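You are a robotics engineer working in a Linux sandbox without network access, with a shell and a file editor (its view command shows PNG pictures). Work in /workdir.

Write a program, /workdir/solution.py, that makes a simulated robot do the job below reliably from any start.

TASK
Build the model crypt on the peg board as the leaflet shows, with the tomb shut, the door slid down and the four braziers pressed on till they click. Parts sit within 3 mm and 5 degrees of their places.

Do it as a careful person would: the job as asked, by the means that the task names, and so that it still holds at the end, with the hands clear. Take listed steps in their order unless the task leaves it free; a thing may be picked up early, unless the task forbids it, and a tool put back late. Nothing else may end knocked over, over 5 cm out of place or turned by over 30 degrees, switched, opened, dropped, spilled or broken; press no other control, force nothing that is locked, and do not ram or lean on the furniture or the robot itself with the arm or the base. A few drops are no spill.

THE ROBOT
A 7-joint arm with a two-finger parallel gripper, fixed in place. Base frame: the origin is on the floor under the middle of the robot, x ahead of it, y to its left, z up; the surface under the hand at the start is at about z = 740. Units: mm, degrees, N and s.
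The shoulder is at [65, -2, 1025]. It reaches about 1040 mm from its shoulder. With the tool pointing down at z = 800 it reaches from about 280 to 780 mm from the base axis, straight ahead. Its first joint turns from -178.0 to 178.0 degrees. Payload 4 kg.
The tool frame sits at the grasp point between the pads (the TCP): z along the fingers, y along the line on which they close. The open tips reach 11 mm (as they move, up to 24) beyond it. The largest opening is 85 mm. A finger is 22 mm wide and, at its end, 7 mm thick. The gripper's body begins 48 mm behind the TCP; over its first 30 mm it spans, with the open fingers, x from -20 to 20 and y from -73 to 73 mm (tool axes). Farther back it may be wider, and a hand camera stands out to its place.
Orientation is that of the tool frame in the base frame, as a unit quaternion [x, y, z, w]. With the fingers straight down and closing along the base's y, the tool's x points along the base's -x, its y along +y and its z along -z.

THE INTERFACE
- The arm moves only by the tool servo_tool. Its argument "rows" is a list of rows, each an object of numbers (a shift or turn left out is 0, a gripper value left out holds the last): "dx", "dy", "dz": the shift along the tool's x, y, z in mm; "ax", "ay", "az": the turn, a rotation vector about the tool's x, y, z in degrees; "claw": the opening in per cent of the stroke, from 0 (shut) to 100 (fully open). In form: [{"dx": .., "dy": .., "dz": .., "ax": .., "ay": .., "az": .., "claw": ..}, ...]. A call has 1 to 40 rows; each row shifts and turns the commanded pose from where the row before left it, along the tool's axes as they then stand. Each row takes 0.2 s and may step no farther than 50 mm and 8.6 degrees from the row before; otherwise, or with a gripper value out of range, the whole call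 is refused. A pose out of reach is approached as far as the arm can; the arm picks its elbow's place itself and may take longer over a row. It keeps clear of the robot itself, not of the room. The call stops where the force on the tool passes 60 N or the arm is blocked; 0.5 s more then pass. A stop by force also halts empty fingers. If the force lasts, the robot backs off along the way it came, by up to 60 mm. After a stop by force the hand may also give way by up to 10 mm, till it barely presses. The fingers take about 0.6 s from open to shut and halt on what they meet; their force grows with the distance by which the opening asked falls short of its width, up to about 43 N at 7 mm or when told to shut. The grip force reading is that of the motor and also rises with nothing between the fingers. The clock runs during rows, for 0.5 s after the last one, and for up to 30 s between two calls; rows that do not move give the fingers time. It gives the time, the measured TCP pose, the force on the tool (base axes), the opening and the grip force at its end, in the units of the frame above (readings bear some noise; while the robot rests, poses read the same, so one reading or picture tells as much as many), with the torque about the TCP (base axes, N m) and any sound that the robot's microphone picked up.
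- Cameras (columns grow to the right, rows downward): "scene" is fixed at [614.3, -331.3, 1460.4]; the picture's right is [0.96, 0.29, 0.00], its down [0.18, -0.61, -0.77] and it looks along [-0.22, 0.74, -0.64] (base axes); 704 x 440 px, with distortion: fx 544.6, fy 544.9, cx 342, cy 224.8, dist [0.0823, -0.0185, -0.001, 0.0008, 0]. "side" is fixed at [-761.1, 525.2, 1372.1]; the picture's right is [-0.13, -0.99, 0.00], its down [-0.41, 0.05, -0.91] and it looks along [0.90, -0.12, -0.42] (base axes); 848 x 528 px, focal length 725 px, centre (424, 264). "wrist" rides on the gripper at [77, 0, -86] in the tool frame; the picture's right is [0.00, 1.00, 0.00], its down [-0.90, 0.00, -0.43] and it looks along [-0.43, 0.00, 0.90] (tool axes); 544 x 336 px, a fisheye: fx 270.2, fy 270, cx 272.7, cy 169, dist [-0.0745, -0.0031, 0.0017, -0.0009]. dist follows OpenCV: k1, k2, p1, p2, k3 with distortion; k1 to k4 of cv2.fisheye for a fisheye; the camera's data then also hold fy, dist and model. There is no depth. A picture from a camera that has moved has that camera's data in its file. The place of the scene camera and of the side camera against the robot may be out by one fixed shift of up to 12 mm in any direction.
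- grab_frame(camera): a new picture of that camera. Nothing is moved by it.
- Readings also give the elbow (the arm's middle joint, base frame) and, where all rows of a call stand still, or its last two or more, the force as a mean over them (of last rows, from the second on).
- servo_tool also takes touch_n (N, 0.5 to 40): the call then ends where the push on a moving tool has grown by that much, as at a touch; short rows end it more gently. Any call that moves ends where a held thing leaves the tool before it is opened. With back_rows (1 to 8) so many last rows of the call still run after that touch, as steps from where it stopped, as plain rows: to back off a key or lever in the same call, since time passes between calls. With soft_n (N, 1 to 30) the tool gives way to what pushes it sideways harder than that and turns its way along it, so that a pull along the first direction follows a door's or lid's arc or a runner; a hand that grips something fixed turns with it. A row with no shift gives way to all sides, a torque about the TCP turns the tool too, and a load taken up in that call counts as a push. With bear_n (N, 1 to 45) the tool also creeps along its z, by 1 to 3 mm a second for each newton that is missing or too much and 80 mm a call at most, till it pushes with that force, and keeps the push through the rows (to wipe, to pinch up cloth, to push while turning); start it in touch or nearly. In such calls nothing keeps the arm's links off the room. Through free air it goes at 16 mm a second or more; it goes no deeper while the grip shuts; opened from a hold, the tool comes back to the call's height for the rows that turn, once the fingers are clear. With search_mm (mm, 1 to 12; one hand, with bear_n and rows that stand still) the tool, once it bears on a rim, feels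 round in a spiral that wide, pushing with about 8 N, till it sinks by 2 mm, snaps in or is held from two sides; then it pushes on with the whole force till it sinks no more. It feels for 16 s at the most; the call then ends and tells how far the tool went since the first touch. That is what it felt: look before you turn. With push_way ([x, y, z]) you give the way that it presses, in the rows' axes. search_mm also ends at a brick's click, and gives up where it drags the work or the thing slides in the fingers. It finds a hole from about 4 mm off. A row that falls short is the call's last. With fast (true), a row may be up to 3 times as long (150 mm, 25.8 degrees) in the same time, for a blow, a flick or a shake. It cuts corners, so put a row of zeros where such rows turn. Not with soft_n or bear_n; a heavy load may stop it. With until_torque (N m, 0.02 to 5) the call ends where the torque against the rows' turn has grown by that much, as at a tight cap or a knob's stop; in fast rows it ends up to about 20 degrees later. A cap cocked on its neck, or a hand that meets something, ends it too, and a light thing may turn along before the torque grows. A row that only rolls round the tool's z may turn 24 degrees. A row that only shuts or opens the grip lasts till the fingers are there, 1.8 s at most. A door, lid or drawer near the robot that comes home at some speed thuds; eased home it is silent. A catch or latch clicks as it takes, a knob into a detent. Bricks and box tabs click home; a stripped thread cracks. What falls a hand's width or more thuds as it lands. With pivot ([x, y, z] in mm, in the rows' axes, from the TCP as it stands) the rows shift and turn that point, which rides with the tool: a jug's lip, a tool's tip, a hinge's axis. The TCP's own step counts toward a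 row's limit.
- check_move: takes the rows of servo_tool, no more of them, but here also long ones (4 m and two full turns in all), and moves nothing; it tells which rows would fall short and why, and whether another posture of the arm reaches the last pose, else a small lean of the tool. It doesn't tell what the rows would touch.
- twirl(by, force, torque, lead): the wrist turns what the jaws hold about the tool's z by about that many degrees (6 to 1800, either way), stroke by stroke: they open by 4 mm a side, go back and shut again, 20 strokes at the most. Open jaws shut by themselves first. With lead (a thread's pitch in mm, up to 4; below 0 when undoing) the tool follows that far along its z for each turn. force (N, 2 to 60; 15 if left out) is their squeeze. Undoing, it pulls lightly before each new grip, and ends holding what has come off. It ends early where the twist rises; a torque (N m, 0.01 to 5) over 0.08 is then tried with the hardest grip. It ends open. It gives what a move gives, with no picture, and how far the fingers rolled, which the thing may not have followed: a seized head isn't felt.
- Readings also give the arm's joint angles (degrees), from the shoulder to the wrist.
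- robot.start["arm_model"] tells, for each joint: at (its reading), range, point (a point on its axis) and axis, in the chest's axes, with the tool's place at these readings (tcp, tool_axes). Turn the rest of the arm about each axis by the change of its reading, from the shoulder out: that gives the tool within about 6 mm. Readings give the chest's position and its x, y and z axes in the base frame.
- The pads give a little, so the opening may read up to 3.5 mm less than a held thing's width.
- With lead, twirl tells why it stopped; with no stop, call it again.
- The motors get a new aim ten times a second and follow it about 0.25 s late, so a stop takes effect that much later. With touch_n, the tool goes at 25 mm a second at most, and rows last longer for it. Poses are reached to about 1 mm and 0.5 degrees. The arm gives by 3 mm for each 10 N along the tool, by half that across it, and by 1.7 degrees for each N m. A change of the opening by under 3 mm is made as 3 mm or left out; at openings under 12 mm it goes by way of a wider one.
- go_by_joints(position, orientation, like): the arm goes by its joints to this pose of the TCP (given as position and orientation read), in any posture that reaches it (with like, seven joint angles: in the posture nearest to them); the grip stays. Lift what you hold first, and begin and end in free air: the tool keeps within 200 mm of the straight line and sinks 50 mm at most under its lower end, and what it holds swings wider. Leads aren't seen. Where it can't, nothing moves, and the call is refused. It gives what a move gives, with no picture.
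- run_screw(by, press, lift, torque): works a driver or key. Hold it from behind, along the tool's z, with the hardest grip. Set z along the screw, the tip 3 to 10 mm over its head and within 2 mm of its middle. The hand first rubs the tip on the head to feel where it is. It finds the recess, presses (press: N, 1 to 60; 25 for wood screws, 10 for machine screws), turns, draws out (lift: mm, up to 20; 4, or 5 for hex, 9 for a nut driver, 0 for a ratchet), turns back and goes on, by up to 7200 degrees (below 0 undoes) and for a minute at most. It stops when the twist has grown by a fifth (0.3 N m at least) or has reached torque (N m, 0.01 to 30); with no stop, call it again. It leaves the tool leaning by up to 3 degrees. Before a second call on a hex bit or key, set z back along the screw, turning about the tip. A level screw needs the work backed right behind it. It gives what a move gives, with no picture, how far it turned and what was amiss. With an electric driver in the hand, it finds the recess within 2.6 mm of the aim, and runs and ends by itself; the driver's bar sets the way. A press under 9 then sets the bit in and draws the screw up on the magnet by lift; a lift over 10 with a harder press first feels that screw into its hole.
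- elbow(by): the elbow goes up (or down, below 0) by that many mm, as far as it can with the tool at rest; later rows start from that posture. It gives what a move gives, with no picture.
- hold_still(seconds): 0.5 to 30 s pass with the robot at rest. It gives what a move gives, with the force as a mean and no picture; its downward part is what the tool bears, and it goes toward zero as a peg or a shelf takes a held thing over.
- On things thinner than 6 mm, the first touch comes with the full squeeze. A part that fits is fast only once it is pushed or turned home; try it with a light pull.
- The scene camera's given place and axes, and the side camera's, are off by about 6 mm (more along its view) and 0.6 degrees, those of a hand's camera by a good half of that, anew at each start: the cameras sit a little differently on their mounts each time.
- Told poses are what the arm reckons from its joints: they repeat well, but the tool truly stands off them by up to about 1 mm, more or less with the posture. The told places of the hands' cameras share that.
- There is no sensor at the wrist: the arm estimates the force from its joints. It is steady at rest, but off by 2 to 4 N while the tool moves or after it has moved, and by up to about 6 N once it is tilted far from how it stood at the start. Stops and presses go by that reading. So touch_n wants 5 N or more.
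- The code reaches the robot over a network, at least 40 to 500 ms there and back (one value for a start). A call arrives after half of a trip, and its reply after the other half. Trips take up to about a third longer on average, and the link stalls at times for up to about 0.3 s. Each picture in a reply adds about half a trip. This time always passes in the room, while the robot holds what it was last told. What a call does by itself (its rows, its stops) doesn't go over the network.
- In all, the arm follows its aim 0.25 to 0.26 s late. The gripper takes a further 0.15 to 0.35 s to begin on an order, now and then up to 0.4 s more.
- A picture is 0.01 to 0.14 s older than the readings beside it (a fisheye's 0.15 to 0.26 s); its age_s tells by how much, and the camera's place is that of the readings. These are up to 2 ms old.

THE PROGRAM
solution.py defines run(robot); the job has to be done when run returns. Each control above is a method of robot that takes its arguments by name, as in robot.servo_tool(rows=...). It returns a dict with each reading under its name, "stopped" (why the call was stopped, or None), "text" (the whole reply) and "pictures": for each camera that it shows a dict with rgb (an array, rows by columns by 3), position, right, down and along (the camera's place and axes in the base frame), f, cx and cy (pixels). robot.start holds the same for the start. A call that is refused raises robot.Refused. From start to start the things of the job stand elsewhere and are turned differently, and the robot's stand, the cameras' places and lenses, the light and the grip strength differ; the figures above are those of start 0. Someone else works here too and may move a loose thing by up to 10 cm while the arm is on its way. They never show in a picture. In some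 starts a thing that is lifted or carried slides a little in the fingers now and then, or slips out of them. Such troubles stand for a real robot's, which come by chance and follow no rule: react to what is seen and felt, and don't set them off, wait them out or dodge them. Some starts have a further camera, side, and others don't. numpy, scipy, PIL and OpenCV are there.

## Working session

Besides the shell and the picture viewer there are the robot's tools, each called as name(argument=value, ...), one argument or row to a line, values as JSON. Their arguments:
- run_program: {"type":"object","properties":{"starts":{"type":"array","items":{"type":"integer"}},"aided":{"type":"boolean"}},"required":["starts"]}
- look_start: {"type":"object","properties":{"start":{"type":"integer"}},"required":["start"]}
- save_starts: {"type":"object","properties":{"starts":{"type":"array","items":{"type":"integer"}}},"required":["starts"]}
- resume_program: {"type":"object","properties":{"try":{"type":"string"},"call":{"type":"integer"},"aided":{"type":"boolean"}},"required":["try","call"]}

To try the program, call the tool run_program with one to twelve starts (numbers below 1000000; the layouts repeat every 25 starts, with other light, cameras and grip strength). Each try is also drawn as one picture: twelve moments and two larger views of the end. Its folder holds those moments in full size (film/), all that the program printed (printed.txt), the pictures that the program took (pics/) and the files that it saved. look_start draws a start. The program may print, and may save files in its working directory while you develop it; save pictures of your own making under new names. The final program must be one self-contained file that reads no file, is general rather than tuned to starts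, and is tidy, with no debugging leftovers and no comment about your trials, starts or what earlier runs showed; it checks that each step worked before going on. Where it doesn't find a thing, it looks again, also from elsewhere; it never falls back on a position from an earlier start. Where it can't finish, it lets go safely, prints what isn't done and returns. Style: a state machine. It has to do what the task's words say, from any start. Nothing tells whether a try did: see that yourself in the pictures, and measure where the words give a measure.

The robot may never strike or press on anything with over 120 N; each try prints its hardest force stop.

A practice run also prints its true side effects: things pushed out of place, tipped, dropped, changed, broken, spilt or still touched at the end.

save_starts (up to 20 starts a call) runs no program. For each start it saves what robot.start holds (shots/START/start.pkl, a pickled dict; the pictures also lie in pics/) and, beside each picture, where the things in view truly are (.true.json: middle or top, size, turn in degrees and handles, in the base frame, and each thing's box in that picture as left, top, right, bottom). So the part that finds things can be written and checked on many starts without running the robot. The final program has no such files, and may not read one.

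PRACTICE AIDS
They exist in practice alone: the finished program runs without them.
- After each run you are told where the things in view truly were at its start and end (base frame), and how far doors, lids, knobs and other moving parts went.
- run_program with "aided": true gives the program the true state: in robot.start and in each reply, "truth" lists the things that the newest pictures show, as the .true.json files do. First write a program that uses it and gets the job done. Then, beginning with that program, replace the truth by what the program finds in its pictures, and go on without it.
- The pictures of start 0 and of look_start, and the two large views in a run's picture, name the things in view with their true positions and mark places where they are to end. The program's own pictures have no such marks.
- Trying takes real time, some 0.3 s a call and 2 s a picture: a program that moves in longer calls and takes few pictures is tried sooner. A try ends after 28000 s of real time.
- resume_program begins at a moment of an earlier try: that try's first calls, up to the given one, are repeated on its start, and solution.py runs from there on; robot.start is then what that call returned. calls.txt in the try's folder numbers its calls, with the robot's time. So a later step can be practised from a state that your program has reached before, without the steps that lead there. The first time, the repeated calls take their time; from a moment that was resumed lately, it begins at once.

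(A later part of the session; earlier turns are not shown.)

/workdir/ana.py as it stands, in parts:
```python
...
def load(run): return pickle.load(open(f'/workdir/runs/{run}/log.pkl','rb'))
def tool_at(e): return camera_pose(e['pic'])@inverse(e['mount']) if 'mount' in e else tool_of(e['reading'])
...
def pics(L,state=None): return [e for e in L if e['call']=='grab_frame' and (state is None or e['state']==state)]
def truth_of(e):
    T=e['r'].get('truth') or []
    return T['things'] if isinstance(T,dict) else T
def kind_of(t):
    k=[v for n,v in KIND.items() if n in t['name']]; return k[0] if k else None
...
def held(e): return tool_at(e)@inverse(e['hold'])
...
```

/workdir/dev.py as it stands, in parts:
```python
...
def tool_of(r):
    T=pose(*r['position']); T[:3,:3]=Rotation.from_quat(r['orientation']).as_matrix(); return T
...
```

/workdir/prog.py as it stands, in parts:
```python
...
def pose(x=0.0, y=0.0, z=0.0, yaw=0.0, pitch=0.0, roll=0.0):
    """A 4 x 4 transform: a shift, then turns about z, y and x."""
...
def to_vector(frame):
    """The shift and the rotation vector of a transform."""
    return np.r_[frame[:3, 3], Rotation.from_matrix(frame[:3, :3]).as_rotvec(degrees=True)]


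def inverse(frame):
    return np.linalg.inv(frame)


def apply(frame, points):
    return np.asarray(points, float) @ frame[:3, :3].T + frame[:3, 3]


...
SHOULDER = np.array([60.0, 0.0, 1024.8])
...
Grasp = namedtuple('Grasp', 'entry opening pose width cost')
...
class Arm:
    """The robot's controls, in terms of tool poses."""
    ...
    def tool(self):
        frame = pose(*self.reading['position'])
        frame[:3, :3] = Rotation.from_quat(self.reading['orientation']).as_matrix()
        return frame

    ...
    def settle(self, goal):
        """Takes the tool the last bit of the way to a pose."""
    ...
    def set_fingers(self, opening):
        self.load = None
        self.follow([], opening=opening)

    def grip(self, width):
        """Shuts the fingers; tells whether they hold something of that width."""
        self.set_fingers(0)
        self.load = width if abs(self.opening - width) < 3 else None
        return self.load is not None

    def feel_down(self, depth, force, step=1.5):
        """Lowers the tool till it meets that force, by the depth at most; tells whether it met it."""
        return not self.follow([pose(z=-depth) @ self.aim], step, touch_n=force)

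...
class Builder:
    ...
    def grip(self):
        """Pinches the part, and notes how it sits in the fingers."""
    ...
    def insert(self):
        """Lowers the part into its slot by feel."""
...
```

View /workdir/v/a.png

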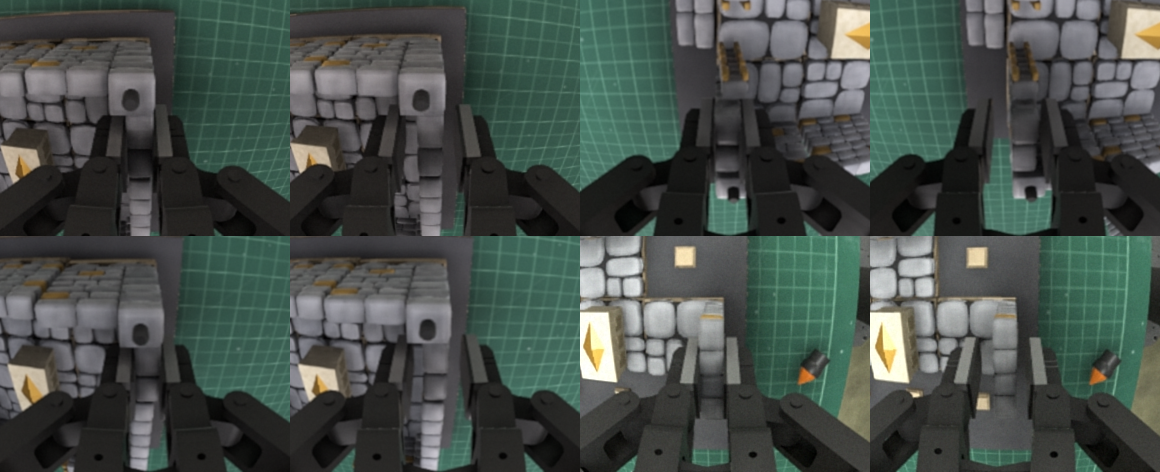

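```bash
cd /workdir && for r in 013_start0 014_start1 014_start3 014_start4 014_start6 014_start7; do echo == $r; awk '/choose -> APPROACH/{b=($0 ~ /brazier direct/)} b' runs/$r/log.txt | grep -E "^ +[0-9]+ |insert -> CARRY" | sed -E "s/\{'(touch_n|bear_n|search_mm)'(, '[a-z_]+')?\}/\1/; s/ +/ /g" | cut -c1-150; done | head -80
```

```text
== 013_start0
 347 touch_n [ 0.4 0.3 11.9 -0.1 -0.3 -0.1] F [0. 1. 2.] w 18.0 
 348 touch_n [-0.5 -0. 11.1 0.3 0.4 -0.1] F [1. 2. 1.] w 18.0 
 349 touch_n [ 0.3 0.3 10.5 -0.1 -0.2 0.4] F [2. 2. 1.] w 18.0 
 350 touch_n [ 0.4 0.1 11.5 -0.1 -0.3 -0.1] F [ 2. 1. -0.] w 18.0 
 351 touch_n [ 0.4 -0.1 7.9 -0.1 -0.3 -0.1] F [1. 1. 1.] w 18.0 stopped in row 6: the force on the tool changed by as much as was aske 
 352 bear_n [ 0. -1.4 1.5 -0.2 -1.4 0.2] F [1. 1. 9.] w 18.0 stopped in row 2: it sank and bears again, or is held from two sides; snap
 392 touch_n [-0. -0.2 10.5 -0.1 0.1 -0.1] F [ 2. -0. 2.] w 18.0 
 393 touch_n [-0. 0.1 12.1 -0. -0. -0.1] F [3. 0. 2.] w 18.0 
 394 touch_n [-0.2 0.1 10.7 -0. -0. 0.4] F [ 3. -0. 2.] w 18.0 
 395 touch_n [ 0.1 -0.3 10.9 -0.1 -0.1 -0.1] F [ 4. -1. 2.] w 18.0 
 396 touch_n [ 0.1 -0. 1.9 0.3 -0.2 -0.2] F [ 3. -0. 2.] w 18.0 stopped in row 11: the force on the tool changed by as much as was ask 
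 397 touch_n [ 0.2 0.7 0.8 0.1 -0.7 -0.6] F [ 4. -2. 2.] w 18.0 stopped in row 11: the force on the tool changed by as much as was ask snap
 435 touch_n [ 0.9 0.6 11.5 0.1 0. -0. ] F [3. 0. 4.] w 18.0 
 436 touch_n [-0.1 -0.3 10.7 0.1 -0.2 -0.1] F [2. 0. 4.] w 18.0 
 437 touch_n [-0.2 -0.4 10.8 0.1 -0. -0.1] F [2. 0. 4.] w 18.0 
 438 touch_n [-0.1 0.2 11.2 0.1 -0.2 -0.1] F [1. 1. 3.] w 18.0 
 439 touch_n [-0.1 -0. 8.1 0. -0.3 -0. ] F [2. 1. 3.] w 18.0 stopped in row 6: the force on the tool changed by as much as was aske 
 440 bear_n [ 2.6 0.6 1.4 -0.7 -0.9 0.2] F [ 2. -0. 10.] w 18.0 stopped in row 2: it sank and bears again, or is held from two sides; snap
 478 touch_n [-0.3 0.5 11.6 0. 0.2 0.1] F [ 2. -1. 2.] w 18.0 
 479 touch_n [-0.4 -0.4 10.6 0. 0.2 0.1] F [ 1. -2. 2.] w 18.0 
 480 touch_n [-0.4 0.3 12. 0.1 0.2 -0.4] F [ 1. -2. 1.] w 18.0 
 481 touch_n [ 0.5 -0.4 10.8 0.1 -0.3 0.2] F [ 0. -2. 2.] w 18.0 
 482 touch_n [ 0.9 -0.9 7.9 -0. -0.3 0.1] F [ 1. -1. 3.] w 18.0 stopped in row 7: the force on the tool changed by as much as was aske 
 483 bear_n [ 0.9 -0.5 1.3 -0.5 -3.4 -0.9] F [ 2. -0. 9.] w 18.0 stopped in row 2: it sank and bears again, or is held from two sides; snap
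== 014_start1
 466 touch_n [-0.1 0.6 2.8 0.2 -0.1 0.1] F [2. 1. 4.] w 18.4 r 11: touch 
 467 touch_n [-0. 1.2 1.2 0.3 -0.1 -0.3] F [1. 0. 3.] w 18.4 r 11: touch snap
 481 [13.6 31.2 88.1 13.2 3.5 -5.4] F [ 0. -1. 3.] w 0.0 r 19: the held thing left the tool thud
 530 touch_n [ 0.8 -0.8 1. -0.3 -0.7 0. ] F [-2. -1. 6.] w 18.0 r 12: touch 
 531 touch_n [ 1.9 -2.1 -0.5 -0.7 -1.1 0.3] F [-3. 0. 25.] w 18.0 r 13: touch snap
 594 touch_n [ 0.2 0.2 6.7 -0.2 -0.2 -0. ] F [1. 1. 5.] w 18.4 r 8: touch 
 595 search_mm [ 4.5 0.8 -0.8 0.3 -7.9 0. ] F [-0. -0. 15.] w 18.0 r 2: sank snap
 632 touch_n [ 0.3 -1.3 7.7 -0. 0.1 0.1] F [ 1. -1. 3.] w 18.0 r 8: touch 
 634 touch_n [ 3.4 -3.2 0.1 -1. -1.3 -1.4] F [-5. 1. 25.] w 18.0 snap
== 014_start3
 359 touch_n [ 0.4 -0.2 6.7 -0. -0.3 0. ] F [ 0. -4. -1.] w 18.0 r 8: touch 
 360 bear_n [ 3.9 -0.6 -0.3 0.9 -2.7 -0.1] F [-1. -4. 5.] w 18.0 r 2: sank snap
 395 touch_n [-0.1 -0.2 1.9 -0.2 -0.1 -0.2] F [-1. -4. 2.] w 18.0 r 11: touch 
 396 touch_n [ 2. -1.3 0.9 -0.3 -1. 0. ] F [-2. -5. 17.] w 18.0 snap
 434 touch_n [ 0. -0.4 6. -0.2 -0.5 0.2] F [-0. -2. -1.] w 18.0 r 8: touch 
 435 bear_n [ 3.8 -0.2 -1.2 -0.4 -3.3 -0.3] F [-0. -4. 8.] w 18.0 r 2: sank snap
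== 014_start4
 272 touch_n [ 0.1 0.9 7.1 -0.4 0.2 0. ] F [-4. 1. 0.] w 18.0 r 6: touch 
 273 bear_n [ 2.1 -0.5 0.4 0.5 -1.8 0.4] F [-3. 3. 7.] w 18.0 r 2: sank snap
 309 touch_n [-0.5 -0.8 7.1 0.2 0.1 -0.1] F [-0. 0. 0.] w 18.4 r 7: touch 
312 t631 insert -> CARRY (0.1s) j3 13 
 318 touch_n [ 0.3 -0.5 6.5 -0.3 -0.5 -0. ] F [ 1. 1. -0.] w 18.0 r 7: touch 
 319 bear_n [ 4.6 0.3 -1.1 -0.7 -3.5 -0.6] F [ 1. -1. 8.] w 18.0 r 2: sank snap
 357 touch_n [-0.2 0.4 2.7 -0. -0.1 0.2] F [-1. 1. 1.] w 18.0 r 9: touch 
 358 touch_n [-0.3 0.4 1.5 0.2 -0.4 0. ] F [-2. 0. 1.] w 18.0 r 8: touch snap
 395 touch_n [-0.4 -0.1 8.2 0. -0.1 0. ] F [ 1. -1. 0.] w 18.0 r 6: touch 
 396 bear_n [ 4.4 -0.6 1.1 -0.2 -1.7 -0.5] F [-0. -1. 7.] w 18.0 r 2: sank snap
== 014_start6
 304 touch_n [-0.8 0.1 7.4 0.1 -0. 0.1] F [-0. -2. -1.] w 17.9 r 7: touch 
 305 search_mm [ 2.7 -0.7 0.7 0.3 -1.5 0.1] F [-2. -1. 7.] w 17.9 r 2: sank snap
 342 touch_n [ 0.7 -0.1 1.5 -0. -0.1 0.1] F [ 2. -4. 0.] w 17.9 r 11: touch 
 343 touch_n [ 0.8 -0.1 0.3 0.1 -0.5 -0.4] F [-0. -4. 1.] w 17.9 r 11: touch snap
 376 touch_n [-0.4 -0.6 7.6 0.1 -0.1 -0.1] F [ 1. -3. -1.] w 18.2 r 7: touch 
 377 search_mm [ 1.6 0.2 0.5 0.2 -1.9 0.4] F [-0. -5. 7.] w 18.2 r 2: sank snap
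 414 touch_n [-0.1 -0.5 7.9 -0.3 -0.2 0.2] F [ 1. -3. -2.] w 17.9 r 7: touch 
 415 search_mm [ 3.6 -1.5 0.9 -0.8 -2.2 0.2] F [ 2. -3. 7.] w 17.9 r 2: sank snap
== 014_start7
 297 touch_n [ 0.5 -0.1 3. 0.1 -0.4 -0.1] F [5. 1. 1.] w 18.2 r 9: touch 
 298 touch_n [ 0.4 -0.1 1.2 0.4 -0.7 -0.4] F [5. 1. 0.] w 18.2 r 9: touch snap
 315 touch_n [-0.1 0.3 1. -0.2 0.2 -0.1] F [2. 2. 4.] w 18.2 r 12: touch 
 316 touch_n [ 0.5 -0.2 -0.8 -0.3 -0.6 0. ] F [ 1. -1. 5.] w 18.2 r 12: touch snap
 352 touch_n [-0.2 -0.6 6.8 -0.1 -0.1 0.3] F [3. 0. 3.] w 17.9 r 7: touch 
355 t802 insert -> CARRY (0.1s) j3 -14 
 359 touch_n [ 0.2 0.1 7.7 0.1 -0.3 0.4] F [3. 1. 3.] w 17.9 r 6: touch 
 360 search_mm [ 4.4 0.8 1. -1.2 -5.2 -0.7] F [ 3. 1. 10.] w 17.9 r 2: sank 
 361 touch_n [ 4.3 0.8 0.8 -1.3 -5.9 -0.4] F [4. 2. 4.] w 17.9 r 9: touch 
 398 touch_n [ 0.4 -0.2 6.5 -0.1 -0.4 0.1] F [ 2. -1. 3.] w 18.2 r 7: touch 
 399 search_mm [ 4.9 0.2 -2.1 -0.5 -3.7 0.2] F [ 2. -1. 11.] w 17.9 r 2: sank snap
```

```bash
cd /workdir && cat > /tmp/b1.py <<'E'
import sys; sys.path.insert(0,'/workdir')
from ana import *
def show(run,a,b):
    L=load(run); p=[e for e in pics(L) if e['n']>=a+2 and e['state']=='insert'][0]
    for e in L:
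        if e.get('n') and a<=e['n']<=b:
            S=p['board']@p['seat']; c=apply(S,[0,0,14.5]); T=[t for t in truth_of(e) if kind_of(t)=='brazier' and np.linalg.norm(t['centre']-c)<150]
            T=sorted(T,key=lambda t:np.linalg.norm(t['centre']-c))[:1]
            r=e['r']; print(e['n'],e['state'],list(e['kw'].keys()-{'push_way'}),to_vector(inverse(S)@tool_of(r)@inverse(p['hold'])).round(1) if 'position' in r else '',r.get('contact_force',''),r.get('heard',''),str(r.get('stopped'))[:90],[(apply(inverse(S),t['centre']).round(1),t['tilt']) for t in T] if e['call']=='grab_frame' else '')
show('014_start7',349,366); show('014_start4',307,313)
# systematic offset at hover
out=[]
for run in ['013_start0']+['014_start%d'%s for s in (1,3,4,6,7)]:
    L=load(run)
    for e in pics(L,'carry'):
        if e['kind']=='brazier' and e['seat'] is not None:
            H=held(e); T=[t for t in truth_of(e) if kind_of(t)=='brazier' and np.linalg.norm(t['centre']-apply(H,[0,0,14.5]))<15]
            if T:
                G=H.copy(); g=inverse(H)@tool_at(e); up=(e['part'][:3,:3].T@[0,0,1])
                F=H@pose(yaw=np.degrees(np.arctan2(up[1],up[0])))
                out.append(np.r_[apply(inverse(F),T[0]['centre']),T[0]['tilt'],np.degrees(np.arccos(-tool_at(e)[2,2]))])
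out=np.array(out); print(len(out),out.mean(0),out.std(0))
E
python /tmp/b1.py
```

```text
349 carry [] [ 0.6 -0.3 99.5  0.   0.1 -0.4] [3.8, 0.4, 0.5]  None 
350 carry ['camera']    None [(array([98. , 99.3, 15. ]), 0)]
351 insert ['touch_n'] [-0.2 -0.4 11.   0.   0.2  0.2] [3.2, 1.1, 2.3]  None 
352 insert ['touch_n'] [-0.2 -0.6  6.8 -0.1 -0.1  0.3] [2.7, 0.4, 2.8]  stopped in row 7: the force on the tool changed by as much as was asked; the commanded pos 
353 insert ['bear_n', 'search_mm'] [ 0.4 -1.7  5.7 -0.2 -0.4 -1.2] [3.9, 2.1, 9.1]  None 
354 insert ['camera']    None [(array([98. , 99.3, 15. ]), 0)]
355 insert [] [-0.7  0.8 95.9 -0.1  0.5  1.3] [1.6, 1.8, -0.7]  None 
356 carry [] [-1.2 -0.2 97.9  0.   0.5  0.3] [2.2, 2.1, -1.5]  None 
357 carry ['camera']    None [(array([98. , 99.3, 15. ]), 0)]
358 insert ['touch_n'] [ 0.2  0.4 10.4  0.3 -0.1  0.4] [3.1, 0.6, 2.7]  None 
359 insert ['touch_n'] [ 0.2  0.1  7.7  0.1 -0.3  0.4] [3.2, 0.6, 3.1]  stopped in row 6: the force on the tool changed by as much as was asked; the commanded pos 
360 insert ['bear_n', 'search_mm'] [ 4.4  0.8  1.  -1.2 -5.2 -0.7] [2.5, 1.7, 5.3]  stopped in row 2: it sank and bears again, or is held from two sides; the commanded pose i 
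361 insert ['touch_n'] [ 4.3  0.8  0.8 -1.3 -5.9 -0.4] [4.0, 1.8, 3.7]  stopped in row 9: the force on the tool changed by as much as was asked; the commanded pos 
362 insert ['camera']    None [(array([98. , 99.3, 15. ]), 0)]
363 release [] [ 4.5  0.8 -0.5 -1.1 -5.4 -0.9] [4.2, 2.2, 0.7]  None 
364 release ['camera']    None [(array([98. , 99.3, 15. ]), 0)]
365 release [] [ 4.7  0.8 99.9 -1.1 -5.4 -0.9] [1.3, 0.7, -2.1]  None 
366 release [] [ 4.7  0.9 99.7 -1.  -5.3 -0.9] [1.2, 0.7, -2.1]  None 
307 carry ['camera']    None [(array([ -0.4,  -0.8, 115. ]), 1)]
308 insert ['touch_n'] [-0.5 -0.1 11.3  0.2  0.2 -0.1] [0.7, -0.1, -0.1]  None 
309 insert ['touch_n'] [-0.5 -0.8  7.1  0.2  0.1 -0.1] [-0.4, 0.2, 0.4]  stopped in row 7: the force on the tool changed by as much as was asked; the commanded pos 
310 insert ['bear_n', 'search_mm'] [ 0.2  1.8  6.1 -0.1 -0.5  0.5] [-1.0, -0.7, 7.6]  None 
311 insert ['camera']    None [(array([-1.9,  2. , 21. ]), 4)]
312 insert [] [ 0.2 -0.1 96.1  0.1  0.4 -0. ] [1.1, 0.9, -1.0]  None 
313 carry [] [ 0.2  0.1 97.8  0.1  0.4 -0. ] [0.6, 0.7, -1.4]  None 
19 [ 1.4  -0.01 14.04  1.05 43.69] [0.83 0.46 0.79 0.94 8.57]
```

```bash
cd /workdir && cat > /tmp/b2.py <<'E'
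import sys; sys.path.insert(0,'/workdir')
from ana import *
for run in ['013_start0']+['014_start%d'%s for s in (1,3,4,6,7)]:
    L=load(run); P=pics(L)
    for i,e in enumerate(P):
        if e['state']=='carry' and e['kind']=='brazier' and e['seat'] is not None and P[i-1]['state']=='grip':
            up=(e['part'][:3,:3].T@[0,0,1]); R=pose(yaw=np.degrees(np.arctan2(up[1],up[0]))); o=[]
            for x in (P[i-2],P[i-1],e):
                H=tool_at(x)@inverse(e['hold']); T=[t for t in truth_of(x) if kind_of(t)=='brazier' and np.linalg.norm(t['centre']-apply(H,[0,0,14.5]))<15]
                o.append(np.r_[apply(inverse(H@R),T[0]['centre'])-[0,0,14.5],T[0]['tilt']].round(1) if T else None)
            g=Grasp(*e['grasp']); G=inverse(R)@e['hold']
            if o[2] is not None: print(run[-2:],'toolz',G[:3,2].round(2)[[0,2]],'x',G[:3,0].round(1)[[0,2]],'off',to_vector(inverse(g.pose)@e['hold']).round(1)[[0,2,4]],*o,'r %.0f'%np.linalg.norm(e['part'][:2,3]-SHOULDER[:2]))
E
python /tmp/b2.py; grep -c . runs/014_start7/log.txt; python - <<'E'
import sys; sys.path.insert(0,'/workdir')
from ana import *
L=load('014_start7')
for e in L[-3:]:
    print([(t['centre'],t['tilt']) for t in truth_of(e) if kind_of(t)=='brazier'])
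print([(e['n'],e['r'].get('heard')) for e in L if e.get('n',0)>290 and e['r'].get('heard')])
E
```

```text
t0 toolz [-0.52 -0.85] x [ 0.9 -0.5] off [-0.  0.  0.] None [ 2.1  0.7  0.2 84. ] [ 0.5 -0.2  0.6  1. ] r 477
t0 toolz [-0.63 -0.78] x [ 0.8 -0.6] off [-0.  0. -0.] None [ 2.  -0.  -0.7 83. ] [0.5 0.6 0.6 1. ] r 560
t0 toolz [-0.63 -0.78] x [ 0.8 -0.6] off [-0.  0. -0.] None [ 2.2  0.1 -0.2 84. ] [2.4 0.6 0.2 1. ] r 486
t1 toolz [-0.52 -0.85] x [ 0.9 -0.5] off [-0.1 -0.2  0. ] [ 1.2 -0.3 -1.5 85. ] [ 1.   0.2 -1.  85. ] [ 1.9  0.2 -1.2  1. ] r 529
t1 toolz [-0.81 -0.59] x [-0.6  0.8] off [-0.7 -0.2 -0.1] [ 0.8 -1.   1.5 84. ] [ 0.7 -0.   0.6 84. ] [0.9 0.2 0.3 1. ] r 466
t1 toolz [-0.62 -0.78] x [-0.8  0.6] off [-0.3 -0.3 -0.4] [ 0.1 -0.2 -0.9 84. ] [ 0.7 -0.6 -0.5 84. ] [ 0.2 -0.6 -0.9  0. ] r 482
t3 toolz [-0.63 -0.78] x [-0.8  0.6] off [-0.4 -0.5 -0.1] [ 0.7 -0.8  1.3 84. ] [ 0.7 -0.4  1.  84. ] [ 1.8 -0.3 -0.1  0. ] r 477
t3 toolz [-0.81 -0.59] x [ 0.6 -0.8] off [ 0.2 -0.2 -0.1] [ 0.8  0.2 -0.3 83. ] [ 0.4  0.4 -0.  83. ] [ 1.6  0.4 -1.6  2. ] r 474
t3 toolz [-0.63 -0.78] x [-0.8  0.6] off [-0.5 -0.8 -0.1] [ 0.7 -0.7  1.3 83. ] [ 0.9 -0.2  1.5 83. ] [1.8 0.2 0.4 1. ] r 496
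t4 toolz [-0.63 -0.78] x [-0.8  0.6] off [-0.3  0.  -0.1] [ 0.9 -0.8  1.  85. ] [ 1.4 -0.4  0.4 85. ] [1.4 0.6 0.2 1. ] r 563
t4 toolz [-0.53 -0.85] x [ 0.8 -0.5] off [ 0.6  0.1 -0.3] [ 1.1 -0.  -0.6 83. ] [ 0.4  0.2 -0.6 83. ] [ 1.1 -0.1 -1.3  1. ] r 500
t4 toolz [-0.81 -0.58] x [ 0.6 -0.8] off [-0.2 -0.4 -0.2] [ 1.1  0.2 -0.9 85. ] [ 0.8 -0.1 -1.4 85. ] [ 3.3 -0.4 -1.5  1. ] r 519
t6 toolz [-0.81 -0.58] x [-0.6  0.8] off [-0.   0.2  0.4] [ 1.   0.3 -0.2 84. ] [ 0.9  0.5  0.1 85. ] [ 1.   0.4 -0.5  0. ] r 444
t6 toolz [-0.81 -0.59] x [ 0.6 -0.8] off [-0.8  0.  -0. ] [ 1.  -0.9 -0.3 85. ] [ 1.8 -1.4 -0.7 85. ] [ 1.6 -0.8 -1.5  2. ] r 473
t6 toolz [-0.73 -0.69] x [-0.7  0.7] off [-1.5  0.3  0. ] [ 1.   0.  -0.1 84. ] [ 0.9  0.9 -0.7 84. ] [ 1.4  0.  -1.2  2. ] r 464
t7 toolz [-0.81 -0.59] x [ 0.6 -0.8] off [ 1.   0.7 -0.1] [ 0.9 -0.6  0.4 84. ] [ 0.5 -0.9  0.1 84. ] [ 2.4 -0.4 -1.4  1. ] r 609
t7 toolz [-0.8  -0.59] x [-0.6  0.8] off [ 1.2 -0.3 -0.4] [-0.  -0.8  0.2 84. ] [ 0.5 -1.4 -0.1 84. ] [-0.4 -0.1 -0.2  0. ] r 472
t7 toolz [-0.63 -0.78] x [-0.8  0.6] off [0.3 0.4 0.1] [ 1.  -0.6 -0.  84. ] [ 0.7 -0.7  0.  85. ] [ 1.1 -0.9 -0.   0. ] r 328
168
[([354.0, 395.0, 836.0], 0), ([549.0, 397.0, 836.0], 0), ([453.0, 493.0, 836.0], 0)]
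[([354.0, 395.0, 836.0], 0), ([549.0, 397.0, 836.0], 0), ([453.0, 493.0, 836.0], 0)]
[([354.0, 395.0, 836.0], 0), ([549.0, 397.0, 836.0], 0), ([453.0, 493.0, 836.0], 0)]
[(298, 'snap'), (316, 'snap'), (399, 'snap')]
```

```bash
cd /workdir && python -c "
import cv2
im=cv2.imread('runs/014_start7/film.png'); print(im.shape); h=im.shape[0]; cv2.imwrite('v/a.png',im[int(h*0.55):])"; ls runs/014_start7/pics | tail -5; ls runs/014_start7/pics | wc -l
```

```text
(1000, 1280, 3)
447_wrist.png
449_wrist.json
449_wrist.png
452_wrist.json
452_wrist.png
306
```

View /workdir/v/a.png

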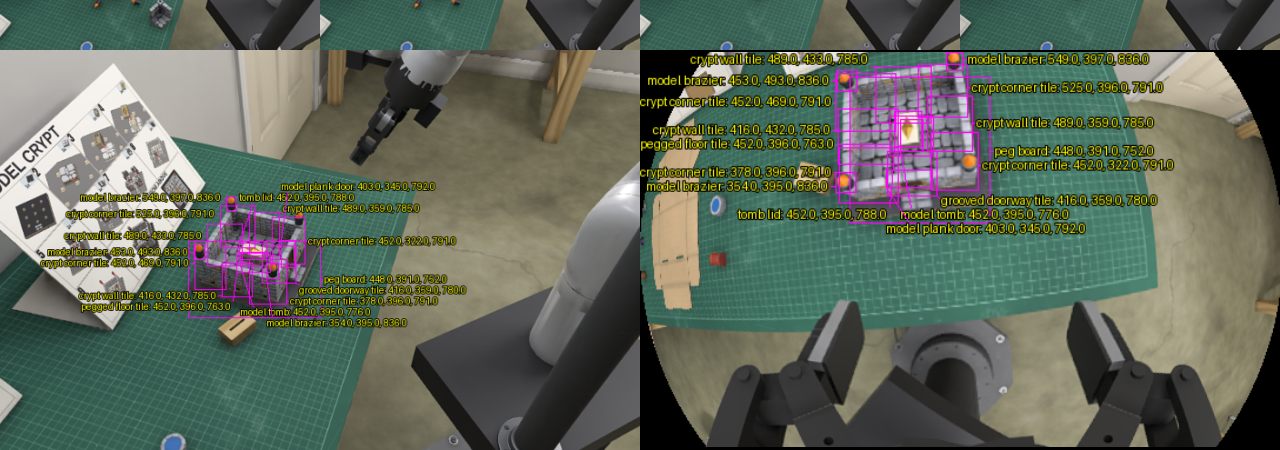

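```bash
cd /workdir && python - <<'E'
import sys; sys.path.insert(0,'/workdir')
from ana import *
L=load('014_start7'); e=[e for e in pics(L) if e['n']==362][0]
src=open('prog.py').read()
src+=f'''
def run(robot):
    np.set_printoptions(precision=1,suppress=True)
    S=np.array({(e['board']@e['seat']).tolist()}); H=np.array({e['hold'].tolist()}); G=np.array({e['grasp'][2].tolist()})
    class R:
        start=dict(robot.start,pictures=robot.grab_frame(camera='wrist')['pictures'])
        def __getattr__(s,n): return getattr(robot,n)
    arm=Arm(R())
    def say(t):
        T=robot.grab_frame(camera='wrist')['truth']; T=T['things'] if isinstance(T,dict) else T
        print(t,to_vector(inverse(S)@arm.tool@inverse(H)),arm.reading.get('heard'),arm.reading['contact_force'],arm.opening,str(arm.reading['stopped'])[:30],[(x['centre'],x['tilt']) for x in T if 'brazier' in x['name'] and np.linalg.norm(x['centre']-S[:3,3])<40])
    say('start')
    arm.set_fingers(26); say('open')
    arm.settle(pose(z=2)@S@G); say('settled')
    arm.grip(18); say('grip')
    arm.feel_down(16,20); say('push')
    arm.set_fingers(30); say('open')
'''
open('solution.py','w').write(src)
E
```

```text
(no output)
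```

resume_program(
  try="runs/014_start7",
  call=361,
  aided=true,
)

```text
start 7: the program ran to its end; ended at 841 s after 12 calls; force stops 0; side effects: none; picture: runs/015_start7/film.png
truly, at the start (base frame, mm): peg board middle [448.0, 392.0, 752.0], turned -45.0 degrees; pegged floor tile middle [483.0, 126.0, 749.0], turned -103.0 degrees; crypt wall tile middle [400.0, 569.0, 771.0], turned -172.0 degrees; crypt wall tile middle [207.0, 499.0, 771.0], turned 53.0 degrees; crypt wall tile middle [773.0, 304.0, 771.0], turned 29.0 degrees; grooved doorway tile middle [594.0, 150.0, 766.0], turned 115.0 degrees; crypt corner tile middle [328.0, 632.0, 777.0], turned -11.0 degrees; crypt corner tile middle [648.0, 286.0, 777.0], turned 94.0 degrees; crypt corner tile middle [387.0, 243.0, 777.0], turned 33.0 degrees; crypt corner tile middle [161.0, 401.0, 777.0], turned -158.0 degrees; model tomb middle [508.0, 525.0, 749.0], turned 167.0 degrees; tomb lid middle [503.0, 243.0, 746.0], turned -61.0 degrees; model plank door middle [326.0, 479.0, 769.0], turned -69.0 degrees; model brazier middle [301.0, 564.0, 749.0], turned -46.0 degrees; model brazier middle [339.0, 180.0, 749.0], turned 142.0 degrees; model brazier middle [253.0, 447.0, 749.0], turned -127.0 degrees
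truly, at the end (base frame, mm): peg board middle [448.0, 391.0, 752.0], turned -45.0 degrees; pegged floor tile middle [452.0, 396.0, 763.0], turned -45.0 degrees; crypt wall tile middle [489.0, 432.0, 785.0], turned -45.0 degrees; crypt wall tile middle [416.0, 432.0, 785.0], turned 45.0 degrees; crypt wall tile middle [489.0, 359.0, 785.0], turned -135.0 degrees; grooved doorway tile middle [416.0, 359.0, 780.0], turned 135.0 degrees; crypt corner tile middle [452.0, 469.0, 791.0], turned -46.0 degrees; crypt corner tile middle [525.0, 396.0, 791.0], turned -133.0 degrees; crypt corner tile middle [452.0, 322.0, 791.0], turned 136.0 degrees; crypt corner tile middle [378.0, 396.0, 791.0], turned 45.0 degrees; model tomb middle [452.0, 395.0, 776.0], turned -45.0 degrees; tomb lid middle [452.0, 395.0, 788.0], turned -45.0 degrees; model plank door middle [403.0, 345.0, 792.0], turned -45.0 degrees; model brazier middle [354.0, 395.0, 836.0], turned 176.0 degrees; model brazier middle [339.0, 180.0, 749.0], turned 142.0 degrees; model brazier middle [453.0, 493.0, 836.0], turned -43.0 degrees
start [ 4.2  0.7  0.6 -1.3 -5.9 -0.4] None [4.0, 1.8, 3.7] 17.9 stopped in row 9: the force on []
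open [ 4.5  0.9 -0.7 -1.  -5.3 -0.9] None [4.1, 1.2, 0.3] 25.9 None []
settled [ 0.8 -0.3  2.   0.2  0.1  0. ] None [2.0, 1.6, -0.5] 25.9 None []
grip [ 0.7 -0.2  2.2  0.2  0.1  0. ] None [1.8, 1.4, 0.1] 17.9 None []
push [ 0.6 -0.1  1.1  0.  -0.3  0.2] snap [1.4, 1.6, 0.2] 17.9 stopped in row 9: the force on []
open [ 1.  -0.3  0.1  0.2  0.1 -0.3] None [1.9, 1.2, -0.3] 30.1 None []
```

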